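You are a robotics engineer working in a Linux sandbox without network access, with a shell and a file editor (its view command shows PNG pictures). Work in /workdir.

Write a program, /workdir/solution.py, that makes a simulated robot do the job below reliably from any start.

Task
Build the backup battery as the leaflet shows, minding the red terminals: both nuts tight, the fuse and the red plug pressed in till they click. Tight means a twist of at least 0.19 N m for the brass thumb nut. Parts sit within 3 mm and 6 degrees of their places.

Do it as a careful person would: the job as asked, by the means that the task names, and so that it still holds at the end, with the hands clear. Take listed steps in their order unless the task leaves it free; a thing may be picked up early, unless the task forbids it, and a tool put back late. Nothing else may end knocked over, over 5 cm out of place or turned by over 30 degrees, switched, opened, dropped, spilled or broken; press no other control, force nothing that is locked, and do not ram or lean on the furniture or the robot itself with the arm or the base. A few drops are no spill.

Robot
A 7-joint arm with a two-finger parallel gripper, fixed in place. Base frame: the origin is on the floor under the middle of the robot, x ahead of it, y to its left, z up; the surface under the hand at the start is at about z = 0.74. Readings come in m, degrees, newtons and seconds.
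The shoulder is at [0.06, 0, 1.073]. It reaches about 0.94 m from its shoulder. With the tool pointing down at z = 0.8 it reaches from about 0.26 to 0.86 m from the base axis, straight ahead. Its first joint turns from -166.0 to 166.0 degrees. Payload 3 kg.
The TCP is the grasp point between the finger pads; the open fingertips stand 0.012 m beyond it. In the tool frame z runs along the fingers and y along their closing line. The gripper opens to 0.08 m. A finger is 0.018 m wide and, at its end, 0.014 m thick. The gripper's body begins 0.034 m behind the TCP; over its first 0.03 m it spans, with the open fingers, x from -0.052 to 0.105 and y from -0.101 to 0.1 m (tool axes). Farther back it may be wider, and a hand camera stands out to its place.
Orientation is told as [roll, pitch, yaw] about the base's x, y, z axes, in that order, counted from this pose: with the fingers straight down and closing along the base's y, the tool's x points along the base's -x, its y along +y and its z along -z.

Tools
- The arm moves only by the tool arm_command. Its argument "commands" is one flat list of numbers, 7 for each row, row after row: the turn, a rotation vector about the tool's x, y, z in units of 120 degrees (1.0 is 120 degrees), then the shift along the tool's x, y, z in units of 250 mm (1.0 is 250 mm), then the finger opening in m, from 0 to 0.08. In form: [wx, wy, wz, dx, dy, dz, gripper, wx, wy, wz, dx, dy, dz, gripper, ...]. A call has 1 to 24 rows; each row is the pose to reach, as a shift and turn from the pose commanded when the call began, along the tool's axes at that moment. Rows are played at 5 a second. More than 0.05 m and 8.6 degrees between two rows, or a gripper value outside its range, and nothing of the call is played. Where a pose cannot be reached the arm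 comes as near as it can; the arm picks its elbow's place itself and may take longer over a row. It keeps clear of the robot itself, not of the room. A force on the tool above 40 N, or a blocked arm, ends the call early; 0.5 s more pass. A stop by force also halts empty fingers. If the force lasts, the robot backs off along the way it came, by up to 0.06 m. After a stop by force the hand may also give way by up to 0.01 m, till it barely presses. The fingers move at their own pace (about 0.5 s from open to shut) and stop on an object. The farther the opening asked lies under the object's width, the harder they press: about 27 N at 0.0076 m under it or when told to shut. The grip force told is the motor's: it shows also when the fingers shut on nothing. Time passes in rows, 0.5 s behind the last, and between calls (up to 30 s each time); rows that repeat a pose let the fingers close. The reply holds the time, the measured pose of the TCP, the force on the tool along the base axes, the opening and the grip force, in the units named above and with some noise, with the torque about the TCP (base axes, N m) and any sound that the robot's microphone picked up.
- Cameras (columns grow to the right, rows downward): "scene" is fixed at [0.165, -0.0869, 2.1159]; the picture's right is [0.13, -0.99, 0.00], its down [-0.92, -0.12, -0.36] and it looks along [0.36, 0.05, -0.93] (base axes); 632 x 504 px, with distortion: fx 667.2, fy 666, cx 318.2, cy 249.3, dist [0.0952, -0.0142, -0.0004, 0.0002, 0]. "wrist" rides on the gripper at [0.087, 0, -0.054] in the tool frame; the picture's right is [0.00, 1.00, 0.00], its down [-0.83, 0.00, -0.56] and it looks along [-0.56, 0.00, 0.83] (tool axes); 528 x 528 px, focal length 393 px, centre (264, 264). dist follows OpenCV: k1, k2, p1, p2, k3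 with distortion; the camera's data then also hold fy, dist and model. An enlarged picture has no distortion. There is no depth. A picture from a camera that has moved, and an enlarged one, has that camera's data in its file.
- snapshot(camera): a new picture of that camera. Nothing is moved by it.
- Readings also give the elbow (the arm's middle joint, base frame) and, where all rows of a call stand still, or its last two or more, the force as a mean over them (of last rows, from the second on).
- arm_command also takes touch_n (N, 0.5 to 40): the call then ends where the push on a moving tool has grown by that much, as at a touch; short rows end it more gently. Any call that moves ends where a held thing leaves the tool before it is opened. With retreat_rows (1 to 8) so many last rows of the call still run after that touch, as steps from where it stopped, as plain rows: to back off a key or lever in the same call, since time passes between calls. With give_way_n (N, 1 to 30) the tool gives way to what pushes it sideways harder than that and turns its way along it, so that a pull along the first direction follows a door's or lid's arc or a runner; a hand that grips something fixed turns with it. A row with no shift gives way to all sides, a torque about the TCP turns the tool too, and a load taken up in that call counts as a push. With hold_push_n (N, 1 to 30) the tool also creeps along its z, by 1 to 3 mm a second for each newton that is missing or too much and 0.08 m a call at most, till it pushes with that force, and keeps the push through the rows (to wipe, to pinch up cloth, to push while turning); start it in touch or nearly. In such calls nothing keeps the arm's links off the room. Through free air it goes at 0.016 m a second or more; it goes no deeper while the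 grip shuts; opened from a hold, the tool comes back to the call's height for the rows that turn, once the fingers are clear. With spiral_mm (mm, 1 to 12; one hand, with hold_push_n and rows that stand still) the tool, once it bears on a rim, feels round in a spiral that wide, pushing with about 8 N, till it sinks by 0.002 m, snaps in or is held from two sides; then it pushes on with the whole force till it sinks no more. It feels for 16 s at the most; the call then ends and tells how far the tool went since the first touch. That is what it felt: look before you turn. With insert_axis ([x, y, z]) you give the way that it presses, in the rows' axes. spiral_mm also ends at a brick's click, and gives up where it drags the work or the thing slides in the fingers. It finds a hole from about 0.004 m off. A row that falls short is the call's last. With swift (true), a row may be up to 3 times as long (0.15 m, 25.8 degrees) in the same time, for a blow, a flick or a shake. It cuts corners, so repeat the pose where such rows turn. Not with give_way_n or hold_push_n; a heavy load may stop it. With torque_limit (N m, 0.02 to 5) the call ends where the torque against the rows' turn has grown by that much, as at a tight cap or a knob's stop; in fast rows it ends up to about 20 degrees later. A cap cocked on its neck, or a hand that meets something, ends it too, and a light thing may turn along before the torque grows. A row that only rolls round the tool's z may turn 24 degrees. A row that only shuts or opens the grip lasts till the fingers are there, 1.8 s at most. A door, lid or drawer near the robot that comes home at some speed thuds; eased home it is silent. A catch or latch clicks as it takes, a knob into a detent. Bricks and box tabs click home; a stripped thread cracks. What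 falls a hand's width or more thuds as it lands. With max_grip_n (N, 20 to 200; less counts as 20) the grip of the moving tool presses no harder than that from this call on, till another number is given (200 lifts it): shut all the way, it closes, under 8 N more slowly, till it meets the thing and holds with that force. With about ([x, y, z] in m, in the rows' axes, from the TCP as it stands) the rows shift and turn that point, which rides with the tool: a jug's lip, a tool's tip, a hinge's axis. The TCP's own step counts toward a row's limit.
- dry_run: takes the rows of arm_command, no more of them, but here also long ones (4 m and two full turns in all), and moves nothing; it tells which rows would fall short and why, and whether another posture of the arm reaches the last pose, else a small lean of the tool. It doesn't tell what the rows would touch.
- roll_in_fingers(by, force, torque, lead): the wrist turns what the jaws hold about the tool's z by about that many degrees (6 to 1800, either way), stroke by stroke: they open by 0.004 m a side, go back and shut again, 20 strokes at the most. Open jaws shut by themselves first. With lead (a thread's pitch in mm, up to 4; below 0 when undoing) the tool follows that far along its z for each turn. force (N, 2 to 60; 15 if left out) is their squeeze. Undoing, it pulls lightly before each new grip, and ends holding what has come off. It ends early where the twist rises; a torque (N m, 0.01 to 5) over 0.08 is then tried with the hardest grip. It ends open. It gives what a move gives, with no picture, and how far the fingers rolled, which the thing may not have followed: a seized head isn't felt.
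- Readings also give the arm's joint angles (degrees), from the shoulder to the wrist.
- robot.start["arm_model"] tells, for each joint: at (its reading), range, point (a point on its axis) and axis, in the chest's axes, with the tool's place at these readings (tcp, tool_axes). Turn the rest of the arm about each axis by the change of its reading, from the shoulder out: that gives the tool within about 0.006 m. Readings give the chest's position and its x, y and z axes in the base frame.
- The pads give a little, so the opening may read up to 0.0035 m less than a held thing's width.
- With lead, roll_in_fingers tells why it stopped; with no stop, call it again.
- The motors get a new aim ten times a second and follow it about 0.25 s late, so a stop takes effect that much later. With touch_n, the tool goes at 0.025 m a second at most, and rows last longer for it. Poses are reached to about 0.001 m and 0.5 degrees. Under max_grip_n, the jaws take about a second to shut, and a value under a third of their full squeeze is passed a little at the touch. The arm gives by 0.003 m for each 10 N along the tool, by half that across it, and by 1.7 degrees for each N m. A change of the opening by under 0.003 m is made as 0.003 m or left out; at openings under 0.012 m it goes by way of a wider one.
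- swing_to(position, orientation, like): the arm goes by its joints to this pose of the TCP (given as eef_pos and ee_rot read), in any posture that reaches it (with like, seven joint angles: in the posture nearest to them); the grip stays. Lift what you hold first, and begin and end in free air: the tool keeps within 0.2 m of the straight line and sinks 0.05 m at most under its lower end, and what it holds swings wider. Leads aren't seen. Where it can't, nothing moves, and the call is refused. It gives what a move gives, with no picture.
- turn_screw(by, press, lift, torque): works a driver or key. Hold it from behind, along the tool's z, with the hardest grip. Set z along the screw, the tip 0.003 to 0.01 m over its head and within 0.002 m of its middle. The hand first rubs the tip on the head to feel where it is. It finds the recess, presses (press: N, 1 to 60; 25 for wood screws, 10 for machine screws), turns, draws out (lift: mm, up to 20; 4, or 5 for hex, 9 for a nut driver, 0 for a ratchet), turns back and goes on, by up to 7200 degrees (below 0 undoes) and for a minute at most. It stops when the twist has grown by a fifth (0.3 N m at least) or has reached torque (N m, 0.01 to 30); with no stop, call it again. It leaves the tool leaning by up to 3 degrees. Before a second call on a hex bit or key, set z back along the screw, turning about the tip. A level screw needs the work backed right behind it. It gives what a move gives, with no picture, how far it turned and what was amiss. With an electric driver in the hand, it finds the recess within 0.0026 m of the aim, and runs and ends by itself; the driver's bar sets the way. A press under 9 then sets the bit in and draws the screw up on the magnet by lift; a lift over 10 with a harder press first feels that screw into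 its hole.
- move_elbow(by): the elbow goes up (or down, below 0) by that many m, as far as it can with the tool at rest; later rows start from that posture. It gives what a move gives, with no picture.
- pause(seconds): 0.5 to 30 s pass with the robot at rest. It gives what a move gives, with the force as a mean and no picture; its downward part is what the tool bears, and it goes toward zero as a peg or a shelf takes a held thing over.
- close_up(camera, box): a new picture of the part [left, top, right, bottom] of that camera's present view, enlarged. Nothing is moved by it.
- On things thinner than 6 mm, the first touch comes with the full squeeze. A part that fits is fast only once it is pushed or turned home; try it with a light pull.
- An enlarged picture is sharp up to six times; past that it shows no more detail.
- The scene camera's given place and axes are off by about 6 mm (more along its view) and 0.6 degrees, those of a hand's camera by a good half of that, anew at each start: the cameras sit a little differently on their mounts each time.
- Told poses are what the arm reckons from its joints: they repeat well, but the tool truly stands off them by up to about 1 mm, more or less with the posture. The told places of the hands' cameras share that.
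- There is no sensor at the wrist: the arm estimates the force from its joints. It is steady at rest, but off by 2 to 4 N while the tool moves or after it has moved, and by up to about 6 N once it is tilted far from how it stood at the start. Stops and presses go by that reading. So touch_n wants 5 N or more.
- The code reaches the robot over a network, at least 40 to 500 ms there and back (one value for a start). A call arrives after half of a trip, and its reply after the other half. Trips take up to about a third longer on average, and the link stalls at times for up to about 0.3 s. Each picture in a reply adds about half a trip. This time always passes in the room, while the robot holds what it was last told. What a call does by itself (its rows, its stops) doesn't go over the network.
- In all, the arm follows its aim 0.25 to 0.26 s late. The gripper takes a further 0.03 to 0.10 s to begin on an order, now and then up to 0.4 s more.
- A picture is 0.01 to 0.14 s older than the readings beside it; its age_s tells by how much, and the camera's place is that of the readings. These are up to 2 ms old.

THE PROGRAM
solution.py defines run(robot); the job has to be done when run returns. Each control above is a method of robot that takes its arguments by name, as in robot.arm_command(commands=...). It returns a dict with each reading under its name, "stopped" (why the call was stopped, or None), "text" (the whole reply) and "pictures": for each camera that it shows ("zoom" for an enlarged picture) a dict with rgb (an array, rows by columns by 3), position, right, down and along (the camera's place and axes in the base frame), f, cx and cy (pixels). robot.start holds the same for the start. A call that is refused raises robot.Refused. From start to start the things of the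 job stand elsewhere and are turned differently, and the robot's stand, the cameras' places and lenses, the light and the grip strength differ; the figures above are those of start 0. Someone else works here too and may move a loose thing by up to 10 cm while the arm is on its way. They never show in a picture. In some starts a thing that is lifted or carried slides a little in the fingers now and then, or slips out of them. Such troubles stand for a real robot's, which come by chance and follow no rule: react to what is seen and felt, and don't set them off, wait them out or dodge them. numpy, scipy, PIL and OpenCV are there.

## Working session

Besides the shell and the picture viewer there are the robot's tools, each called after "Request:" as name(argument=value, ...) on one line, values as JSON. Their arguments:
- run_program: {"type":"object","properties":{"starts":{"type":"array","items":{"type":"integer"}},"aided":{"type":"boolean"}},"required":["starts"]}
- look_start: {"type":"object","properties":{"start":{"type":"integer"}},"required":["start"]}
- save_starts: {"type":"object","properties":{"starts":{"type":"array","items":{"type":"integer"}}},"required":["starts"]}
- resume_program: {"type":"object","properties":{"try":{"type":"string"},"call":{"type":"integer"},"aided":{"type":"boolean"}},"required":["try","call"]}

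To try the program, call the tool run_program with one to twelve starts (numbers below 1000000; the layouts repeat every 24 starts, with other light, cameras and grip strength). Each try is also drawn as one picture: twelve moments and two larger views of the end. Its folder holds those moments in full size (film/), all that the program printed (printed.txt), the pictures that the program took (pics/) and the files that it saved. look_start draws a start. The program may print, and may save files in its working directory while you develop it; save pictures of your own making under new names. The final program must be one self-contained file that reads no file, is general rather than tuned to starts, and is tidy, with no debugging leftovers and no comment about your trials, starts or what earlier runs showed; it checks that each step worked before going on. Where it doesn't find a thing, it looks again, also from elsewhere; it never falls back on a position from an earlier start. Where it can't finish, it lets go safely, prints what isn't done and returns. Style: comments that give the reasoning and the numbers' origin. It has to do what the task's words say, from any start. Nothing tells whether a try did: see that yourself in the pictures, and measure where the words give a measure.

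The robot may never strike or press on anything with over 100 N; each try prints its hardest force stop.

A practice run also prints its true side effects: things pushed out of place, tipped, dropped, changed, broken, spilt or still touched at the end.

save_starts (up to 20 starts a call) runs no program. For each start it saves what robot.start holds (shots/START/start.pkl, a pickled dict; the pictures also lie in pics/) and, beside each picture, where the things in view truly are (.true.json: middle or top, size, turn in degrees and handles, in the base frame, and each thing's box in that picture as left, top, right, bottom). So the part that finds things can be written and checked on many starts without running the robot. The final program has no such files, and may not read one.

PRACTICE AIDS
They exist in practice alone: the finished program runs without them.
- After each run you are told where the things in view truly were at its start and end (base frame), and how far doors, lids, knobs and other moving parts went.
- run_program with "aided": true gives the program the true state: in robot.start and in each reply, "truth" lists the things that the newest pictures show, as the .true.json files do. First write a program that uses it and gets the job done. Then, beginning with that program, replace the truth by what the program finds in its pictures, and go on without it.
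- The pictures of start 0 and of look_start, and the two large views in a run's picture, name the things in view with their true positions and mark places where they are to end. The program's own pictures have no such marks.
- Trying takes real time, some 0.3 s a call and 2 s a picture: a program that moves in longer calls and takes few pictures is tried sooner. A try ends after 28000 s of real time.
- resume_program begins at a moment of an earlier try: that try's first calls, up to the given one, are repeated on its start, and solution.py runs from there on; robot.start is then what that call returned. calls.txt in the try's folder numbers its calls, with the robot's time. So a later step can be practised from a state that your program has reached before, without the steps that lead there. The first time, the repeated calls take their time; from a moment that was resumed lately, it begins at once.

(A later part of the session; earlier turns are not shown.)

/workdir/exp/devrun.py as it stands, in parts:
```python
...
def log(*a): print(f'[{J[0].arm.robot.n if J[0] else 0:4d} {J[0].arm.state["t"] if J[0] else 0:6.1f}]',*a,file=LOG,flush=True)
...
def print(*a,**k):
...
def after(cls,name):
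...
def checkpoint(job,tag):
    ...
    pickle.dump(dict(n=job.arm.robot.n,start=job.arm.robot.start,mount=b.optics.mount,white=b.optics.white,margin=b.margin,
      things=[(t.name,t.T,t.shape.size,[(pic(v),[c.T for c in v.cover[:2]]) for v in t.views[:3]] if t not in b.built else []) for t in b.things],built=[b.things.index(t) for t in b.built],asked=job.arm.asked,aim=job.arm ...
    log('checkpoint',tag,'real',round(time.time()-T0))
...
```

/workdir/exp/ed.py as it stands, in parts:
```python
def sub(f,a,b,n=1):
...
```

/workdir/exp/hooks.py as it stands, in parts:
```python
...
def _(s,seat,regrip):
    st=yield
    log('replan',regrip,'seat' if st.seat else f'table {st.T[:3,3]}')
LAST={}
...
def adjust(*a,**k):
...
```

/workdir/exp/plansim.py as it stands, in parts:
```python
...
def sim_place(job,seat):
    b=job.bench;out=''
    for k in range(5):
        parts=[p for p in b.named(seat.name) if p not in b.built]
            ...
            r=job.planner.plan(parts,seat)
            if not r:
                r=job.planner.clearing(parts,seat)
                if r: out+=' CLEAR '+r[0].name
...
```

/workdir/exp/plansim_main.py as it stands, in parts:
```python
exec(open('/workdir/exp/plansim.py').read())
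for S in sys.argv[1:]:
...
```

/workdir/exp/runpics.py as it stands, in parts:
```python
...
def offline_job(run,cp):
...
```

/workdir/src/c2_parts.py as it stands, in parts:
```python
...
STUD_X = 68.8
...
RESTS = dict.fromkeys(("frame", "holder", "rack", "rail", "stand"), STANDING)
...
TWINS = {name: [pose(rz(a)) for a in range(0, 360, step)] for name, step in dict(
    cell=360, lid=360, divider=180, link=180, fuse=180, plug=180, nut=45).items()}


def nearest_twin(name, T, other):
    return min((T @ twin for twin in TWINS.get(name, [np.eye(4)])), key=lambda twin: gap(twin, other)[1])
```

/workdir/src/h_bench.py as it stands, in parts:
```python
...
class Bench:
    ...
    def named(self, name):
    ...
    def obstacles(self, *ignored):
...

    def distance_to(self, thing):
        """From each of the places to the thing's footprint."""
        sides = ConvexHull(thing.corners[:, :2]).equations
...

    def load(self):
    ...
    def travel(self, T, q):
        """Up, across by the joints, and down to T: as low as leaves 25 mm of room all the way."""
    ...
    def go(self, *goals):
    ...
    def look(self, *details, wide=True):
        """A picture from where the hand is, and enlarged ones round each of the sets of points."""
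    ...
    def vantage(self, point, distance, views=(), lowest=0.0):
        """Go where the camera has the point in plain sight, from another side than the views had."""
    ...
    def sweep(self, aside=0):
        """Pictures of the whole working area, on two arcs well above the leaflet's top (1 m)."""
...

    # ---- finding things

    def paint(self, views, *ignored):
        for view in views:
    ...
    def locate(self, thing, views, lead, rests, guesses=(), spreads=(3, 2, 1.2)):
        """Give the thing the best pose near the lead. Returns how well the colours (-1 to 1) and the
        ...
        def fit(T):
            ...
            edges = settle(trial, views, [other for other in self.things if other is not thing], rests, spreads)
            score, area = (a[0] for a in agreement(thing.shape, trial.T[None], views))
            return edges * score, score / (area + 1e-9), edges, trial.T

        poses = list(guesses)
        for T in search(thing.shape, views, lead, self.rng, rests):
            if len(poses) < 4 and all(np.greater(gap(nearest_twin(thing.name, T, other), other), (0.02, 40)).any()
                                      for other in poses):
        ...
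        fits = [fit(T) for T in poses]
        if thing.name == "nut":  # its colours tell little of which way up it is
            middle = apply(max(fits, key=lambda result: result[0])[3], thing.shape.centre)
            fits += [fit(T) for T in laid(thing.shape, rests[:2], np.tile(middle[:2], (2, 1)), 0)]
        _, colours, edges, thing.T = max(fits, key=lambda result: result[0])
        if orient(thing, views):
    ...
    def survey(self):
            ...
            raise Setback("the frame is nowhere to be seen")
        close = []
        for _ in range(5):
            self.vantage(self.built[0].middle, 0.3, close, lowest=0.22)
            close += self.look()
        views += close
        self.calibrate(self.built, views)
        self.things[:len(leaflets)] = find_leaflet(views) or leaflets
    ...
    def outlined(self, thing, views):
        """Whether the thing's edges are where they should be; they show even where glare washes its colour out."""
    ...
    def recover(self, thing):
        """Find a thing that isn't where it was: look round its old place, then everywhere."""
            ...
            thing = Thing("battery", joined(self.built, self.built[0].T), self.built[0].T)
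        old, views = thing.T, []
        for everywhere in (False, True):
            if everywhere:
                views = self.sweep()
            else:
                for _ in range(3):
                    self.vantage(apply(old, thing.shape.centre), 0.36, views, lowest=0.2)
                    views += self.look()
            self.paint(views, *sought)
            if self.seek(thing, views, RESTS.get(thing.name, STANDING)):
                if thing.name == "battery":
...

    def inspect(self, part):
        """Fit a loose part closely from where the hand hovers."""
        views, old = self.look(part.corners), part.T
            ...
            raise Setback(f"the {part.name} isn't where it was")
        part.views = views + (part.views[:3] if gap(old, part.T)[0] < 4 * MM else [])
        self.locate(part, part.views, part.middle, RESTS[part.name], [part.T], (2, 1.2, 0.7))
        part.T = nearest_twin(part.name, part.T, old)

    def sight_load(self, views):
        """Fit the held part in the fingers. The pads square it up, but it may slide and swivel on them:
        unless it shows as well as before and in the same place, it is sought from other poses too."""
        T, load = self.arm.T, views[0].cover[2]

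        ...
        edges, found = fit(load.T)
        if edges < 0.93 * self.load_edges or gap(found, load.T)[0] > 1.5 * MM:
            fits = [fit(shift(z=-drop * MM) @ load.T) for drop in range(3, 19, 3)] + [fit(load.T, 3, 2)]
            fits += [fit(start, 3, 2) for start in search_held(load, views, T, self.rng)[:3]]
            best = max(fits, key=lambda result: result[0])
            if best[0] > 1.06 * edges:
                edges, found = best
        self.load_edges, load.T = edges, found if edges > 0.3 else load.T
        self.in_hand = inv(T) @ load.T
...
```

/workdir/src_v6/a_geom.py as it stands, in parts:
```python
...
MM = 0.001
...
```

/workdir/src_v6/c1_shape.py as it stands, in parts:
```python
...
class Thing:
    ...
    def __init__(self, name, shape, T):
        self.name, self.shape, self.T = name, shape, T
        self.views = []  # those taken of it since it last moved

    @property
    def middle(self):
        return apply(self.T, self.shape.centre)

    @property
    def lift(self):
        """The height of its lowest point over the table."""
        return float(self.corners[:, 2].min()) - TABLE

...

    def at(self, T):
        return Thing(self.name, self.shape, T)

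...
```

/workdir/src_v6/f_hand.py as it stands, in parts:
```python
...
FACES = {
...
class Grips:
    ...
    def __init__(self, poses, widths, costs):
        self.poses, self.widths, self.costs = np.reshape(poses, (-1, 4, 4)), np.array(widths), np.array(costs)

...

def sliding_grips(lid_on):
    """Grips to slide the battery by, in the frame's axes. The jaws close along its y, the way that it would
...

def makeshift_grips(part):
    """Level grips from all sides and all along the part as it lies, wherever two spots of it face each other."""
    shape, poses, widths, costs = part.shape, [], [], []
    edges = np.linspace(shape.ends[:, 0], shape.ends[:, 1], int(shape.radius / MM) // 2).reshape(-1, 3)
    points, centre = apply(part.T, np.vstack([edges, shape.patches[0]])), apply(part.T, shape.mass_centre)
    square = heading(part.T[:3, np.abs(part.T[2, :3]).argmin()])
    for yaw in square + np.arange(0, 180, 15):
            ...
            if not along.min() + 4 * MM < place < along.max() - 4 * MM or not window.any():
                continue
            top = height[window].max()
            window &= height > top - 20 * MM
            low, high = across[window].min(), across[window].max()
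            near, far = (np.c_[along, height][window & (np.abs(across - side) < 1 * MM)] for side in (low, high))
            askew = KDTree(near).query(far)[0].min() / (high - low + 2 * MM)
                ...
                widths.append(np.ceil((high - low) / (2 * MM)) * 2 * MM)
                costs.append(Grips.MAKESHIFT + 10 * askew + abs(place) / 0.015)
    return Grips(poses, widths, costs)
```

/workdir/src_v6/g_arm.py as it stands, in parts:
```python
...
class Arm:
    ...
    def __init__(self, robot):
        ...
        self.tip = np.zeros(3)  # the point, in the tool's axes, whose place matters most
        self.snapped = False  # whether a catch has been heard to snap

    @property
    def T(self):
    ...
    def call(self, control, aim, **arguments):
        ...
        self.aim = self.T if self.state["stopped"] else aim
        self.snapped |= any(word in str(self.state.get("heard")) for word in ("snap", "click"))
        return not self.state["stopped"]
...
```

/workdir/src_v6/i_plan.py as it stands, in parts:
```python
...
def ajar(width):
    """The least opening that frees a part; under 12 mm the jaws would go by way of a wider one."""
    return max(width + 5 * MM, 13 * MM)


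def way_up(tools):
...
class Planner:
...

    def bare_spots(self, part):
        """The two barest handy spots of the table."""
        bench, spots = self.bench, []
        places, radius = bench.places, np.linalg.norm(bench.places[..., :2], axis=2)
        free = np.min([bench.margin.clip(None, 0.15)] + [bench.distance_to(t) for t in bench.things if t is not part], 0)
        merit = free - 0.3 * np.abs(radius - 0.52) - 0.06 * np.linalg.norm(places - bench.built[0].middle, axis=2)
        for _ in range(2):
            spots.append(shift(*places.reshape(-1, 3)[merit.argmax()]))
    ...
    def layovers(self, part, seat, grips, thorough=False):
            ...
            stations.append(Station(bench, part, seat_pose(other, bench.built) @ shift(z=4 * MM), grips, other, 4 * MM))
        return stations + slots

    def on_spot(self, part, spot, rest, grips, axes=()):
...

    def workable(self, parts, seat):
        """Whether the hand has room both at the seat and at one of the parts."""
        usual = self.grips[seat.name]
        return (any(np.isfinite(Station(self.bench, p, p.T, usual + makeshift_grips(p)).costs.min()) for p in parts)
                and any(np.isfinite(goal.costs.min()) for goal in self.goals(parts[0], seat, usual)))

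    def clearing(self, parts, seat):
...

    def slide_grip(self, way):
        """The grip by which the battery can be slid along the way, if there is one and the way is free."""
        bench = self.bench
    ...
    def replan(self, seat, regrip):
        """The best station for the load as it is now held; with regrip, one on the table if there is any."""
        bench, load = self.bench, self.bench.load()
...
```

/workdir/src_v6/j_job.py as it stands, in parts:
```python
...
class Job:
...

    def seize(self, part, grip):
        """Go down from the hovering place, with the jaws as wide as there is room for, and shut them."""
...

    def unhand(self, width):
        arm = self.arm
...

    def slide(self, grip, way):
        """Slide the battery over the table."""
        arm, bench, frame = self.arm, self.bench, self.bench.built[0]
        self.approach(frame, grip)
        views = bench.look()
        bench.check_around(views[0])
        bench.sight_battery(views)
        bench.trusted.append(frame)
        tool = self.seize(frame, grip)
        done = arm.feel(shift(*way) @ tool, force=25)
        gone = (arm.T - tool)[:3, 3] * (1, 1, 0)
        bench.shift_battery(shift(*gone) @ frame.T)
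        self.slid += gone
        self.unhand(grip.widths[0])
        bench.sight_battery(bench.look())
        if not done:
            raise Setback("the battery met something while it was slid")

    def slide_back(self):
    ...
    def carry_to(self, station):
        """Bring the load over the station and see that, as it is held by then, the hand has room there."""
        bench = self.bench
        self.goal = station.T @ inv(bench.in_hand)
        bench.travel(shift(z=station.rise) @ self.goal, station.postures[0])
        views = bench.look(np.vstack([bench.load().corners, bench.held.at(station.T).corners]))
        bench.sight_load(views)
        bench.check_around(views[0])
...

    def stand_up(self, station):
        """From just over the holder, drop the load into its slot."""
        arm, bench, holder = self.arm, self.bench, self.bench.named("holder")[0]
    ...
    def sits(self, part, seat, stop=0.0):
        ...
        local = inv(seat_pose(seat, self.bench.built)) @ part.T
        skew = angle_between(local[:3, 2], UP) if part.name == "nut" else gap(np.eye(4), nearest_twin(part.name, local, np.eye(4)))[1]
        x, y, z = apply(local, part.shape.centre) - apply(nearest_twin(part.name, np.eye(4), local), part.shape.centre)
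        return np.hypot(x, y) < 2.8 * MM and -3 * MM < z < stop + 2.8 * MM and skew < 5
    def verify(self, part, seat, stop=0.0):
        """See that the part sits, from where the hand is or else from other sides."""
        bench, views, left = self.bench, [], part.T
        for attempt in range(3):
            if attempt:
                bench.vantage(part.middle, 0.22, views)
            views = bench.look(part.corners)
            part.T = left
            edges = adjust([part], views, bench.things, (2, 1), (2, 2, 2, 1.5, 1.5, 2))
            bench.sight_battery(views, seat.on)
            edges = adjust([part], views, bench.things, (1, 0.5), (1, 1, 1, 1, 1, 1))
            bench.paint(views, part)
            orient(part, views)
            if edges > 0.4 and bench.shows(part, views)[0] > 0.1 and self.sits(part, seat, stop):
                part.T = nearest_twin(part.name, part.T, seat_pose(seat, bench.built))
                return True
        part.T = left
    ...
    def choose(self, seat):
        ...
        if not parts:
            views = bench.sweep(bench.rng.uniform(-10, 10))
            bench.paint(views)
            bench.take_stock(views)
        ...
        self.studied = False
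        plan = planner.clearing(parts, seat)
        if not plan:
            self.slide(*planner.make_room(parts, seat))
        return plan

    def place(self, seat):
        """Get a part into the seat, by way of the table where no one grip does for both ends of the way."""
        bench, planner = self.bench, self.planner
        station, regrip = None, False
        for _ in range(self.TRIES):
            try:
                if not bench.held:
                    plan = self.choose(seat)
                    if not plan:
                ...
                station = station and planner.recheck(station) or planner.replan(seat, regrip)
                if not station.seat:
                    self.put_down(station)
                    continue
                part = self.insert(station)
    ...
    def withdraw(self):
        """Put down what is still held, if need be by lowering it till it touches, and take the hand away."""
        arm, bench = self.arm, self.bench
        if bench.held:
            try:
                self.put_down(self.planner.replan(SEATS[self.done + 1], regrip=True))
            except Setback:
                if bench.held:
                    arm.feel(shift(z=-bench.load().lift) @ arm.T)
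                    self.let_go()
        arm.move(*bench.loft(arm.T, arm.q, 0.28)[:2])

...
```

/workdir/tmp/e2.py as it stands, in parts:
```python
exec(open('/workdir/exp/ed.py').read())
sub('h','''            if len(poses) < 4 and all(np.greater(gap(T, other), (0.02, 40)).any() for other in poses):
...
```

```bash
cd /workdir && cat > tmp/e3.py <<'EOF'
exec(open('/workdir/exp/ed.py').read())
# ---- parts
sub('c2','''def nearest_twin(name, T, other):
''','''OVERTURNED = pose(rx(180), (0, 0, 21 * MM))  # a nut the other way up, with its knurl in the same place


def nearest_twin(name, T, other):
    if name == "nut":  # round, for all that matters
        return pose(tipping(other[:3, 2], T[:3, 2]) @ other[:3, :3], T[:3, 3])
''')
sub('c2','''nut=45).items()}


OVERTURNED''','''nut=45).items()}
OVERTURNED''')
sub('c1','''        self.views = []  # those taken of it since it last moved
''','''        self.views = []  # those taken of it since it last moved
        self.tried = []  # the grips that were tried on it, as tool poses in its axes
''')
sub('c1','''    def at(self, T):
''','''    @property
    def surface(self):
        """Points all over it, and closely along its edges."""
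        edges = np.linspace(self.shape.ends[:, 0], self.shape.ends[:, 1], int(self.shape.radius / MM) // 2)
        return apply(self.T, np.vstack([edges.reshape(-1, 3), self.shape.patches[0]]))

    def at(self, T):
''')
# ---- hand
s=open('/workdir/src/f_hand.py').read()
a=s.index('def sliding_grips');b=s.index('def makeshift_grips')
s=s[:a]+'''def sliding_grips():
    """Grips to slide the battery by, in the frame's axes: on a pillar from its outer side, the lower the better."""
    poses, costs = [], []
    for height, end, flip, lean in itertools.product((60, 85, 105, 115), (0, 180), (0, 180), range(0, 81, 5)):
        R = ry(lean) @ rz(flip) @ DOWN
        poses.append(pose(rz(end)) @ pose(R, (np.array([STUD_X + 1, 0, height]) - R[:, 2] * PAD_MIDDLE) * MM))
        costs.append(height / 60)
    return Grips(poses, [68 * MM] * len(poses), costs)


'''+s[b:]+'''

def shoving_grips(part, way, rng, count=500):
    """Poses drawn by chance, with the shut fingertips just behind the part and low enough to push it along the way."""
    across, centre = np.cross(UP, way), apply(part.T, part.shape.mass_centre)
    points = part.surface - centre
    tips = np.array(list(itertools.product((-PAD_HALF, PAD_HALF), (-14.5, 14.5), [TIP]))) * MM
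    leans = np.radians(rng.uniform((-30, -45, 0), (30, 65, 0), (count, 3)))
    R = turn(rng.uniform(-np.pi, np.pi, (count, 1)) * UP) @ turn(leans) @ DOWN
    off_middle = rng.uniform(-0.6, 0.6, count)
    aside = off_middle * np.abs(points @ across).max()
    back = np.where(np.abs(points @ across - aside[:, None]) < 14 * MM, points @ way, 0).min(1)
    back -= (way @ R @ tips.T).max(1) + rng.uniform(2, 7, count) * MM
    p = centre + back[:, None] * way + aside[:, None] * across
    height = part.lift + rng.uniform(-0.5, 0.7, count).clip(0) * np.ptp(points[:, 2])
    p[:, 2] = TABLE + height.clip(0) + 1.2 * MM - (R[:, 2] @ tips.T).min(1)
    return Grips(inv(part.T) @ pose(R, p), np.zeros(count), 5 * np.abs(off_middle))
'''
open('/workdir/src/f_hand.py','w').write(s)
sub('f','''    shape, poses, widths, costs = part.shape, [], [], []
    edges = np.linspace(shape.ends[:, 0], shape.ends[:, 1], int(shape.radius / MM) // 2).reshape(-1, 3)
    points, centre = apply(part.T, np.vstack([edges, shape.patches[0]])), apply(part.T, shape.mass_centre)
''','''    points, centre, poses, widths, costs = part.surface, apply(part.T, part.shape.mass_centre), [], [], []
''')
sub('f','''                continue
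            for flip, lean in itertools.product((0, 180), range(-45, 61, 15)):
''','''                continue
            # Pinched between two level edges, a part that isn't flat tends to roll out.
            rolling = max(np.ptp(near[:, 1]), np.ptp(far[:, 1])) < 3 * MM < 0.5 * np.ptp(height[window])
            for flip, lean in itertools.product((0, 180), range(-45, 61, 15)):
''')
sub('f','''10 * askew + abs(place) / 0.015)
    return Grips(poses, widths, costs)
''','''10 * askew + 4 * rolling + abs(place) / 0.015)
    grips = Grips(poses, widths, costs)
    grips.costs += 3 * sum(alike(grips.poses, tried) for tried in part.tried)
    return grips
''')
sub('f','np.array(widths), np.array(costs)','np.array(widths), np.array(costs, float)')
# ---- arm
sub('g','''        self.snapped = False  # whether a catch has been heard to snap
''','''        self.snapped = False  # whether a catch has been heard to snap
        self.bumps = 0  # how often the robot has stopped at its own force limit
''')
sub('g','''        self.snapped |= any(''','''        self.bumps += "its limit" in str(self.state["stopped"])
        self.snapped |= any(''')
# ---- bench
sub('h','''        if thing.name == "nut":  # its colours tell little of which way up it is
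            middle = apply(max(fits, key=lambda result: result[0])[3], thing.shape.centre)
            fits += [fit(T) for T in laid(thing.shape, rests[:2], np.tile(middle[:2], (2, 1)), 0)]
''','''        if thing.name == "nut":  # its colours tell little of which way up it is
            fits.append(fit(max(fits, key=lambda result: result[0])[3] @ OVERTURNED))
''')
sub('h','''            score, area = (a[0] for a in agreement(thing.shape, trial.T[None], views))
            return edges * score, score / (area + 1e-9), edges, trial.T

''','''            score, area = (a[0] for a in agreement(thing.shape, trial.T[None], views))
            if thing.name in FACES and self.built and clearance(np.eye(4), [trial], self.built)[0] < -4 * MM:
                score /= 3  # a loose part can't lie that deep in the battery
            return edges * score, score / (area + 1e-9), edges, trial.T

''')
sub('h','''    # ---- finding things

''','''    def circle(self, point, count, distance=0.36):
        """Pictures of the point's surroundings from so many sides."""
        views = []
        for _ in range(count):
            self.vantage(point, distance, views, lowest=0.2)
            views += self.look()
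        return views

    def scour(self):
        """Pictures of the whole table from new places, and of what the battery hides from those."""
        return self.sweep(self.rng.uniform(-10, 10)) + self.circle(self.built[0].middle, 4, 0.4)

    # ---- finding things

''')
sub('h','''        close = []
        for _ in range(5):
            self.vantage(self.built[0].middle, 0.3, close, lowest=0.22)
            close += self.look()
        views += close
''','''        views += self.circle(self.built[0].middle, 5, 0.3)
''')
sub('h','''        old, views = thing.T, []
        for everywhere in (False, True):
            if everywhere:
                views = self.sweep()
            else:
                for _ in range(3):
                    self.vantage(apply(old, thing.shape.centre), 0.36, views, lowest=0.2)
                    views += self.look()
            self.paint(views, *sought)
''','''        for everywhere in (False, True):
            views = self.scour() if everywhere else self.circle(thing.middle, 3)
            self.paint(views, *sought)
''')
sub('h','''    def inspect(self, part):
''','''    def review(self, point):
        """After a bump: see whether all round the point stands where it is thought to."""
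        self.trusted, views = [], self.circle(point, 3)
        if np.linalg.norm(point - self.built[0].middle) < 0.25 and self.sight_battery(views) < 0.3:
            self.recover(self.built[0])
        for view in views:
            self.check_around(view)

    def inspect(self, part):
''')
sub('h','''        part.views = views + (part.views[:3] if gap(old, part.T)[0] < 4 * MM else [])
        self.locate(part, part.views, part.middle, RESTS[part.name], [part.T], (2, 1.2, 0.7))
        part.T = nearest_twin(part.name, part.T, old)
''','''        part.views = views + (part.views[:3] if gap(old, part.T)[0] < 4 * MM else [])
        edges = self.locate(part, part.views, part.middle, RESTS[part.name], [part.T], (2, 1.2, 0.7))[1]
        if edges < 0.33 and part not in self.trusted:
            self.trusted.append(part)
            self.recover(part)
            raise Setback(f"the {part.name} can't be made out from there")
        part.T = nearest_twin(part.name, part.T, old)
''')
sub('h','''        if edges < 0.93 * self.load_edges or gap(found, load.T)[0] > 1.5 * MM:
            fits = [fit(shift(z=-drop * MM) @ load.T) for drop in range(3, 19, 3)] + [fit(load.T, 3, 2)]
            fits += [fit(start, 3, 2) for start in search_held(load, views, T, self.rng)[:3]]
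            best = max(fits, key=lambda result: result[0])
            if best[0] > 1.06 * edges:
                edges, found = best
''','''        fits = [fit(found @ OVERTURNED, 3, 2)] if load.name == "nut" else []
        if edges < 0.93 * self.load_edges or gap(found, load.T)[0] > 1.5 * MM:
            fits += [fit(shift(z=-drop * MM) @ load.T) for drop in range(3, 19, 3)] + [fit(load.T, 3, 2)]
            fits += [fit(start, 3, 2) for start in search_held(load, views, T, self.rng)[:3]]
        _, edges, found = max([(1.06 * edges, edges, found)] + [(e, e, at) for e, at in fits], key=lambda result: result[0])
''')
# ---- planner
sub('i','''    """The least opening that frees a part; under 12 mm the jaws would go by way of a wider one."""
    return max(width + 5 * MM, 13 * MM)
''','''    """The least opening that frees a part; under 12 mm the jaws would go by way of a wider one.
    With no width, they stay shut to push."""
    return max(width + 5 * MM, 13 * MM) if width else 0.0
''')
sub('i','''    def bare_spots(self, part):
        """The two barest handy spots of the table."""
        bench, spots = self.bench, []
        places, radius = bench.places, np.linalg.norm(bench.places[..., :2], axis=2)
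        free = np.min([bench.margin.clip(None, 0.15)] + [bench.distance_to(t) for t in bench.things if t is not part], 0)
        merit = free - 0.3 * np.abs(radius - 0.52) - 0.06 * np.linalg.norm(places - bench.built[0].middle, axis=2)
''','''    def handiness(self, part):
        """How good each of the bench's places is for the part: bare, at an easy reach, near the battery."""
        bench = self.bench
        places, radius = bench.places, np.linalg.norm(bench.places[..., :2], axis=2)
        free = np.min([bench.margin.clip(None, 0.15)] + [bench.distance_to(t) for t in bench.things if t is not part], 0)
        return free - 0.3 * np.abs(radius - 0.52) - 0.06 * np.linalg.norm(places - bench.built[0].middle, axis=2)

    def bare_spots(self, part):
        """The two best spots of the table."""
        places, merit, spots = self.bench.places, self.handiness(part), []
''')
sub('i','''    def slide_grip(self, way):
''','''    def shoves(self, part):
        """The pushes that there is room for, best first: each as the pose to push from, and the way.
        A short one may nudge other loose things along, for they may end up to 5 cm out of place."""
        bench, merit, options = self.bench, self.handiness(part), []
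        others, fixed = bench.obstacles(part)[1:], bench.built + bench.named("leaflet")
        for angle in range(0, 360, 20):
            grips = shoving_grips(part, rz(angle)[:, 0], bench.rng)
            start = Station(bench, part, part.T, grips).costs + grips.costs
            grips, start = grips.only(np.isfinite(start)), start[np.isfinite(start)]
            for length in (0.025, 0.04, 0.08) * bool(len(start)):
                way = length * rz(angle)[:, 0]
                nudging, blocked = (clearance(shift(*0.4 * way), [part], things, 0.6 * way)[0] < -2 * MM
                                    for things in (others, fixed))
                if blocked or nudging and length > 0.04 or bench.margin[bench.place_of(part.middle + way)] < 0.05:
                    break
                costs = start + Station(bench, part, shift(*way) @ part.T, grips).costs
                costs[clearance(part.T @ grips.poses, hand(0), others, way) < 1 * MM] = np.inf
                if np.isfinite(costs.min()):
                    cost = costs.min() + 3 * nudging - merit[bench.place_of(part.middle + way)] / 0.005
                    options.append((cost, grips.only([costs.argmin()]), way))
        return [option[1:] for option in sorted(options, key=lambda option: option[0])]

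    def shoving(self, parts, seat):
        """Where none of the parts can be gripped: a part, and a push after which it can, if there is one.
        With no such push, any that brings it to a better place."""
        fallback = ()
        for part in parts:
            T, merit = part.T, self.handiness(part)
            for grip, way in self.shoves(part)[:12]:
                part.T = shift(*way) @ T
                freed, part.T = self.workable([part], seat), T
                if freed:
                    return part, grip, way
                gain = merit[self.bench.place_of(part.middle + way)] - merit[self.bench.place_of(part.middle)]
                fallback = fallback or (part, grip, way) * bool(gain > 0.01)
        return fallback

    def slide_grip(self, way):
''')
sub('i','''        bench = self.bench
        grips = sliding_grips(any(thing.name == "lid" for thing in bench.built))
        frame, others = bench.built[0], bench.obstacles(*bench.built)[1:]
        on_table = bench.margin.flat[np.linalg.norm(bench.places - frame.T[:3, 3] - way, axis=2).argmin()] > 0.12
''','''        bench, grips = self.bench, sliding_grips()
        frame, others = bench.built[0], bench.obstacles(*bench.built)[1:]
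        on_table = bench.margin[bench.place_of(frame.middle + way)] > 0.12
''')
sub('h','''    def distance_to(self, thing):
''','''    def place_of(self, point):
        """The index of the place under the point."""
        distances = np.linalg.norm(self.places - point, axis=2)
        return np.unravel_index(distances.argmin(), distances.shape)

    def distance_to(self, thing):
''')
sub('i','''        """The best station for the load as it is now held; with regrip, one on the table if there is any."""''',
'''        """The best station for the load as it is now held, or None; with regrip, one on the table if there is any."""''')
sub('i','''                return station
        raise Setback(f"there is no place for the {load.name} as it is held")''','''                return station
        return None''')
sub('i','''    def workable(self, parts, seat):
        """Whether the hand has room both at the seat and at one of the parts."""
        usual = self.grips[seat.name]
        return (any(np.isfinite(Station(self.bench, p, p.T, usual + makeshift_grips(p)).costs.min()) for p in parts)
                and any(np.isfinite(goal.costs.min()) for goal in self.goals(parts[0], seat, usual)))
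''','''    def within_grasp(self, part):
        return np.isfinite(Station(self.bench, part, part.T, self.grips[part.name] + makeshift_grips(part)).costs.min())

    def seat_open(self, part, seat):
        return any(np.isfinite(goal.costs.min()) for goal in self.goals(part, seat, self.grips[seat.name]))

    def workable(self, parts, seat):
        """Whether the hand has room both at one of the parts and at the seat."""
        return any(map(self.within_grasp, parts)) and self.seat_open(parts[0], seat)
''')
sub('i','def shoving(self, parts, seat):','def shoving(self, parts):')
sub('i','freed, part.T = self.workable([part], seat), T','freed, part.T = self.within_grasp(part), T')
EOF
python3 tmp/e3.py && cat > tmp/e4.py <<'EOF'
exec(open('/workdir/exp/ed.py').read())
s=open('/workdir/src/j_job.py').read()
a=s.index('    def seize(');b=s.index('    def unhand(')
s=s[:a]+'''    def descend(self, part, grip):
        """Go down to the part from the hovering place, with the jaws as wide as there is room for."""
        arm, bench = self.arm, self.bench
        tool, width = part.T @ grip.poses[0], grip.widths[0]
        if np.isinf(Station(bench, part, part.T, grip, room=0.5 * MM).costs[0]) or gap(arm.T, tool)[1] > 20:
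            raise Setback(f"the {part.name} lies otherwise than it seemed")
        way = way_up(tool)
        openings = [ajar(width) + extra * MM * bool(width) for extra in (0, 3, 6, 10)]
        gaps = [clearance(tool, hand(o), bench.things, way * HOVER, 3 * MM)[0] for o in openings]
        arm.set_jaws(max(o for o, g in zip(openings, gaps) if g >= gaps[0] - 0.1 * MM))
        bench.go(pose(p=way * 0.04) @ tool)
        if part not in bench.trusted and not bench.outlined(part, bench.look(part.corners, wide=False)):
            bench.trusted.append(part)
            part.views = []
            bench.go(pose(p=way * HOVER) @ tool)
            raise Setback(f"the {part.name} seems to have been moved")
        part.tried.append(grip.poses[0])
        if not (arm.feel(pose(p=way * 0.006) @ tool) and arm.feel(tool)):
            arm.move(pose(p=way * HOVER) @ tool)
            bench.recover(part)
            bench.review(part.middle)
            raise Setback(f"the fingers met something on the way to the {part.name}")
        if part.corners[:, 2].max() < TABLE + 6 * MM:  # for a thin part the fingers bear on the table with some 3 N
            arm.move(shift(z=-min(finger.lift for finger in fingers(tool, width)) - 1 * MM) @ tool)
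        return tool

    def seize(self, part, grip):
        arm, width = self.arm, grip.widths[0]
        tool = self.descend(part, grip)
        arm.roll([0] * 2, [min(arm.asked, ajar(width - 2 * MM))] * 2)  # with little run-up the pads meet it gently
        arm.set_jaws(0)
        if not max(0.5 * MM, 0.5 * width - 2 * MM) < arm.opening < width + 2 * MM:
            self.unhand(max(width, arm.opening))
            self.bench.recover(part)
            raise Setback(f"the grip on the {part.name} failed")
        return tool

'''+s[b:]
open('/workdir/src/j_job.py','w').write(s)
sub('j','''    def slide(self, grip, way):
        """Slide the battery over the table."""
        arm, bench, frame = self.arm, self.bench, self.bench.built[0]
        self.approach(frame, grip)
        views = bench.look()
        bench.check_around(views[0])
        bench.sight_battery(views)
        bench.trusted.append(frame)
        tool = self.seize(frame, grip)
        done = arm.feel(shift(*way) @ tool, force=25)
        gone = (arm.T - tool)[:3, 3] * (1, 1, 0)
        bench.shift_battery(shift(*gone) @ frame.T)
        self.slid += gone
        self.unhand(grip.widths[0])
        bench.sight_battery(bench.look())
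        if not done:
            raise Setback("the battery met something while it was slid")
''','''    def shove(self, part, grip, way):
        """Push a part over the table with the shut fingertips."""
        arm, bench = self.arm, self.bench
        self.approach(part, grip)
        bench.inspect(part)
        tool = self.descend(part, grip)
        arm.feel(shift(*way) @ arm.aim, force=15)
        gone = (arm.T - tool)[:3, 3] * (1, 1, 0)
        part.T = shift(*gone) @ part.T
        arm.feel(shift(*gone - 4 * MM * unit(way)) @ tool)
        self.unhand(0)
        arm.set_jaws(0.06)
        bench.recover(part)

    def slide(self, grip, way):
        """Slide the battery over the table."""
        arm, bench, frame = self.arm, self.bench, self.bench.built[0]
        self.approach(frame, grip)
        views = bench.look()
        bench.check_around(views[0])
        bench.sight_battery(views)
        bench.trusted.append(frame)
        tool, before = self.seize(frame, grip), frame.middle
        arm.feel(shift(*way) @ tool, force=25)
        bench.shift_battery(shift(*(arm.T - tool)[:2, 3]) @ frame.T)
        self.unhand(grip.widths[0])
        if bench.sight_battery(bench.look()) < 0.35:  # it may have lagged and turned
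            bench.recover(frame)
        self.slid += (frame.middle - before) * (1, 1, 0)
''')
sub('j','''    def stand_up(self, station):
''','''    def set_aside(self):
        """Lower the load onto a bare spot till it or the fingers touch, however it may be held."""
        arm, bench = self.arm, self.bench
        tools = self.planner.bare_spots(bench.held)[0] @ pose(turn(np.arange(8)[:, None] * np.pi / 4 * UP) @ DOWN, 0.15 * UP)
        postures, reached = arm.kin.postures(tools)
        k = (np.abs(postures - arm.q).max(1) + 1000 * ~reached).argmin()
        bench.travel(tools[k], postures[k])
        arm.feel(shift(z=(TIP + 2) * MM - 0.15) @ tools[k])
        return self.let_go()

    def stand_up(self, station):
''')
sub('j','''        skew = angle_between(local[:3, 2], UP) if part.name == "nut" else gap(np.eye(4), nearest_twin(part.name, local, np.eye(4)))[1]
''','''        skew = gap(np.eye(4), nearest_twin(part.name, local, np.eye(4)))[1]
''')
sub('j','''        bench, views, left = self.bench, [], part.T
        for attempt in range(3):
            if attempt:
                bench.vantage(part.middle, 0.22, views)
            views = bench.look(part.corners)
            part.T = left
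            edges = adjust([part], views, bench.things, (2, 1), (2, 2, 2, 1.5, 1.5, 2))
            bench.sight_battery(views, seat.on)
''','''        bench, views, left = self.bench, [], part.T

        def fit(start):
            part.T = start
            return adjust([part], views, bench.things, (2, 1), (2, 2, 2, 1.5, 1.5, 2)), part.T

        for attempt in range(3):
            if attempt:
                bench.vantage(part.middle, 0.22, views)
            views = bench.look(part.corners)
            starts = [left, nearest_twin(part.name, shift(z=stop) @ seat_pose(seat, bench.built), left)]
            part.T = max(map(fit, starts), key=lambda result: result[0])[1]
            bench.sight_battery(views, seat.on)
''')
sub('j','''            views = bench.sweep(bench.rng.uniform(-10, 10))
''','''            views = bench.scour()
''')
sub('j','''        plan = planner.clearing(parts, seat)
        if not plan:
            self.slide(*planner.make_room(parts, seat))
        return plan
''','''        plan = planner.clearing(parts, seat)
        if plan:
            return plan
        push = planner.seat_open(parts[0], seat) and planner.shoving(parts)
        if push:
            self.shove(*push)
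        else:
            self.slide(*planner.make_room(parts, seat))
        return ()
''')
sub('j','''        station, regrip = None, False
        for _ in range(self.TRIES):
            try:
                if not bench.held:
''','''        station, regrip, bumps = None, False, [self.arm.bumps]
        for _ in range(self.TRIES):
            try:
                if self.arm.bumps > bumps[-1]:  # something isn't as it was thought to be
                    bumps.append(self.arm.bumps)
                    if len(bumps) > 4:
                        break
                    bench.review(self.arm.T[:3, 3] * (1, 1, 0) + (TABLE + 0.04) * UP)
                if not bench.held:
''')
sub('j','''                if not station.seat:
                    self.put_down(station)
''','''                if not station:
                    bench.recover(self.set_aside())
                    continue
                if not station.seat:
                    self.put_down(station)
''')
sub('j','''        if bench.held:
            try:
                self.put_down(self.planner.replan(SEATS[self.done + 1], regrip=True))
            except Setback:
                if bench.held:
                    arm.feel(shift(z=-bench.load().lift) @ arm.T)
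                    self.let_go()
''','''        try:
            if bench.held:
                self.set_aside()
        except Setback:
            if bench.held:
                arm.feel(shift(z=-bench.load().lift) @ arm.T)
                self.let_go()
''')
sub('j','"""Put down what is still held, if need be by lowering it till it touches, and take the hand away."""','"""Put down what is still held, if need be right where it is, and take the hand away."""')
sub('/workdir/exp/plansim.py','''            if not r:
                t=time.time();g,way''','''            if not r and job.planner.seat_open(parts[0],seat):
                t=time.time();push=job.planner.shoving(parts)
                if push:
                    p,g,way=push;out+=f' SHOVE {(way*1e3).round()} lean{angle_between((p.T@g.poses[0])[:3,2],-UP):.0f} {time.time()-t:.0f}s';p.T=shift(*way)@p.T;continue
            if not r:
                t=time.time();g,way''')
sub('/workdir/exp/plansim.py','for k in range(5):','for k in range(8):')
sub('/workdir/exp/devrun.py','built=[b.things.index(t) for t in b.built]','built=[b.things.index(t) for t in b.built if t in b.things]')
sub('/workdir/exp/hooks.py',"log('replan',regrip,'seat' if st.seat","log('replan',regrip,None if not st else 'seat' if st.seat")
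open('/workdir/exp/hooks.py','a').write('''@after(Job,'shove')
def _(s,part,g,way):
    A=part.T@g.poses[0];old=part.middle;log('SHOVE',part.name,old,way*1e3,'lean %.0f'%angle_between(A[:3,2],-UP));yield
    log('  shoved',(part.middle-old)*1e3)
@after(Bench,'review')
def _(s,point):
    log('REVIEW',point);yield
''')
EOF
python3 tmp/e4.py && cat > tmp/d3.py <<'EOF'
exec(open('/workdir/exp/dropsim.py').read())
for run,cp,k in eval(sys.argv[1]):
    job=offline_job(run,cp);job.bench.travel=lambda T,q:None;t=time.time()
    print(run,sim_place(job,SEATS[k]),'%.0fs'%(time.time()-t),flush=True)
EOF
ls runs/033_start5[25]/cp_*  | tr '\n' ' '; export OMP_NUM_THREADS=1; (timeout 560 python3 exp/plansim_main.py 27 34 > tmp/ps1.txt 2>&1 & timeout 560 python3 tmp/d3.py "[('033_start52','clear328',4),('033_start55','fail6',7)]" > tmp/ps2.txt 2>&1; wait; cat tmp/ps1.txt tmp/ps2.txt | cut -c1-420)
```

```text
runs/033_start52/cp_0.pkl runs/033_start52/cp_1.pkl runs/033_start52/cp_2.pkl runs/033_start52/cp_3.pkl runs/033_start52/cp_clear328.pkl runs/033_start52/cp_clear336.pkl runs/033_start52/cp_clear344.pkl runs/033_start52/cp_clear352.pkl runs/033_start52/cp_clear360.pkl runs/033_start52/cp_clear368.pkl runs/033_start52/cp_clear376.pkl runs/033_start52/cp_clear384.pkl runs/033_start52/cp_clear392.pkl runs/033_start52/cp_clear400.pkl runs/033_start55/cp_0.pkl runs/033_start55/cp_1.pkl runs/033_start55/cp_2.pkl runs/033_start55/cp_3.pkl runs/033_start55/cp_4.pkl runs/033_start55/cp_5.pkl runs/033_start55/cp_6.pkl runs/033_start55/cp_clear447.pkl runs/033_start55/cp_clear455.pkl runs/033_start55/cp_clear463.pkl runs/033_start55/cp_clear471.pkl runs/033_start55/cp_clear479.pkl runs/033_start55/cp_clear487.pkl runs/033_start55/cp_clear495.pkl runs/033_start55/cp_clear503.pkl runs/033_start55/cp_clear511.pkl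 runs/033_start55/cp_clear519.pkl runs/033_start55/cp_fail6.pkl 27 c 18>18 |c 6>6 |c 12>12 |c 18>18 |d 0>0 |d 0>0 |d 0>0 |l 12>12 |l 12>12 |l 12>12[0] 12>12 |l 2>0 |n 0>0 |n SLIDE [-14. -32.   0.] z117 lean35 4s 24>24 |f 6>6[90] 24>66 |p 30>78 35s
34 c 18>18 |c 6>6 |c 24>24[0] 6>6 |c 12>12[0] 18>18 |d 0>0 |d 0>0 |d 0>0 |l 12>12 |l 12>12 |l SLIDE [-11. -33.   0.] z107 lean35 5s 24>24 |l 20>30 |n 0>0 |n 0>0 |f 24>66 |p 30>78 37s
033_start52  !!no grip on a cell will do [array([0.46, 0.67, 0.76])] 10s
033_start55  SHOVE [-14. -79.   0.] lean29 2s SHOVE [-14. -79.   0.] lean19 3s SHOVE [  4. -25.   0.] lean18 5s SHOVE [ -4. -25.   0.] lean17 5s SHOVE [-4. 25.  0.] lean30 5s SHOVE [ 4. 25.  0.] lean3 5s SHOVE [ 4. 25.  0.] lean4 5s SHOVE [ -7. -39.   0.] lean16 5s !!loop 113s
```

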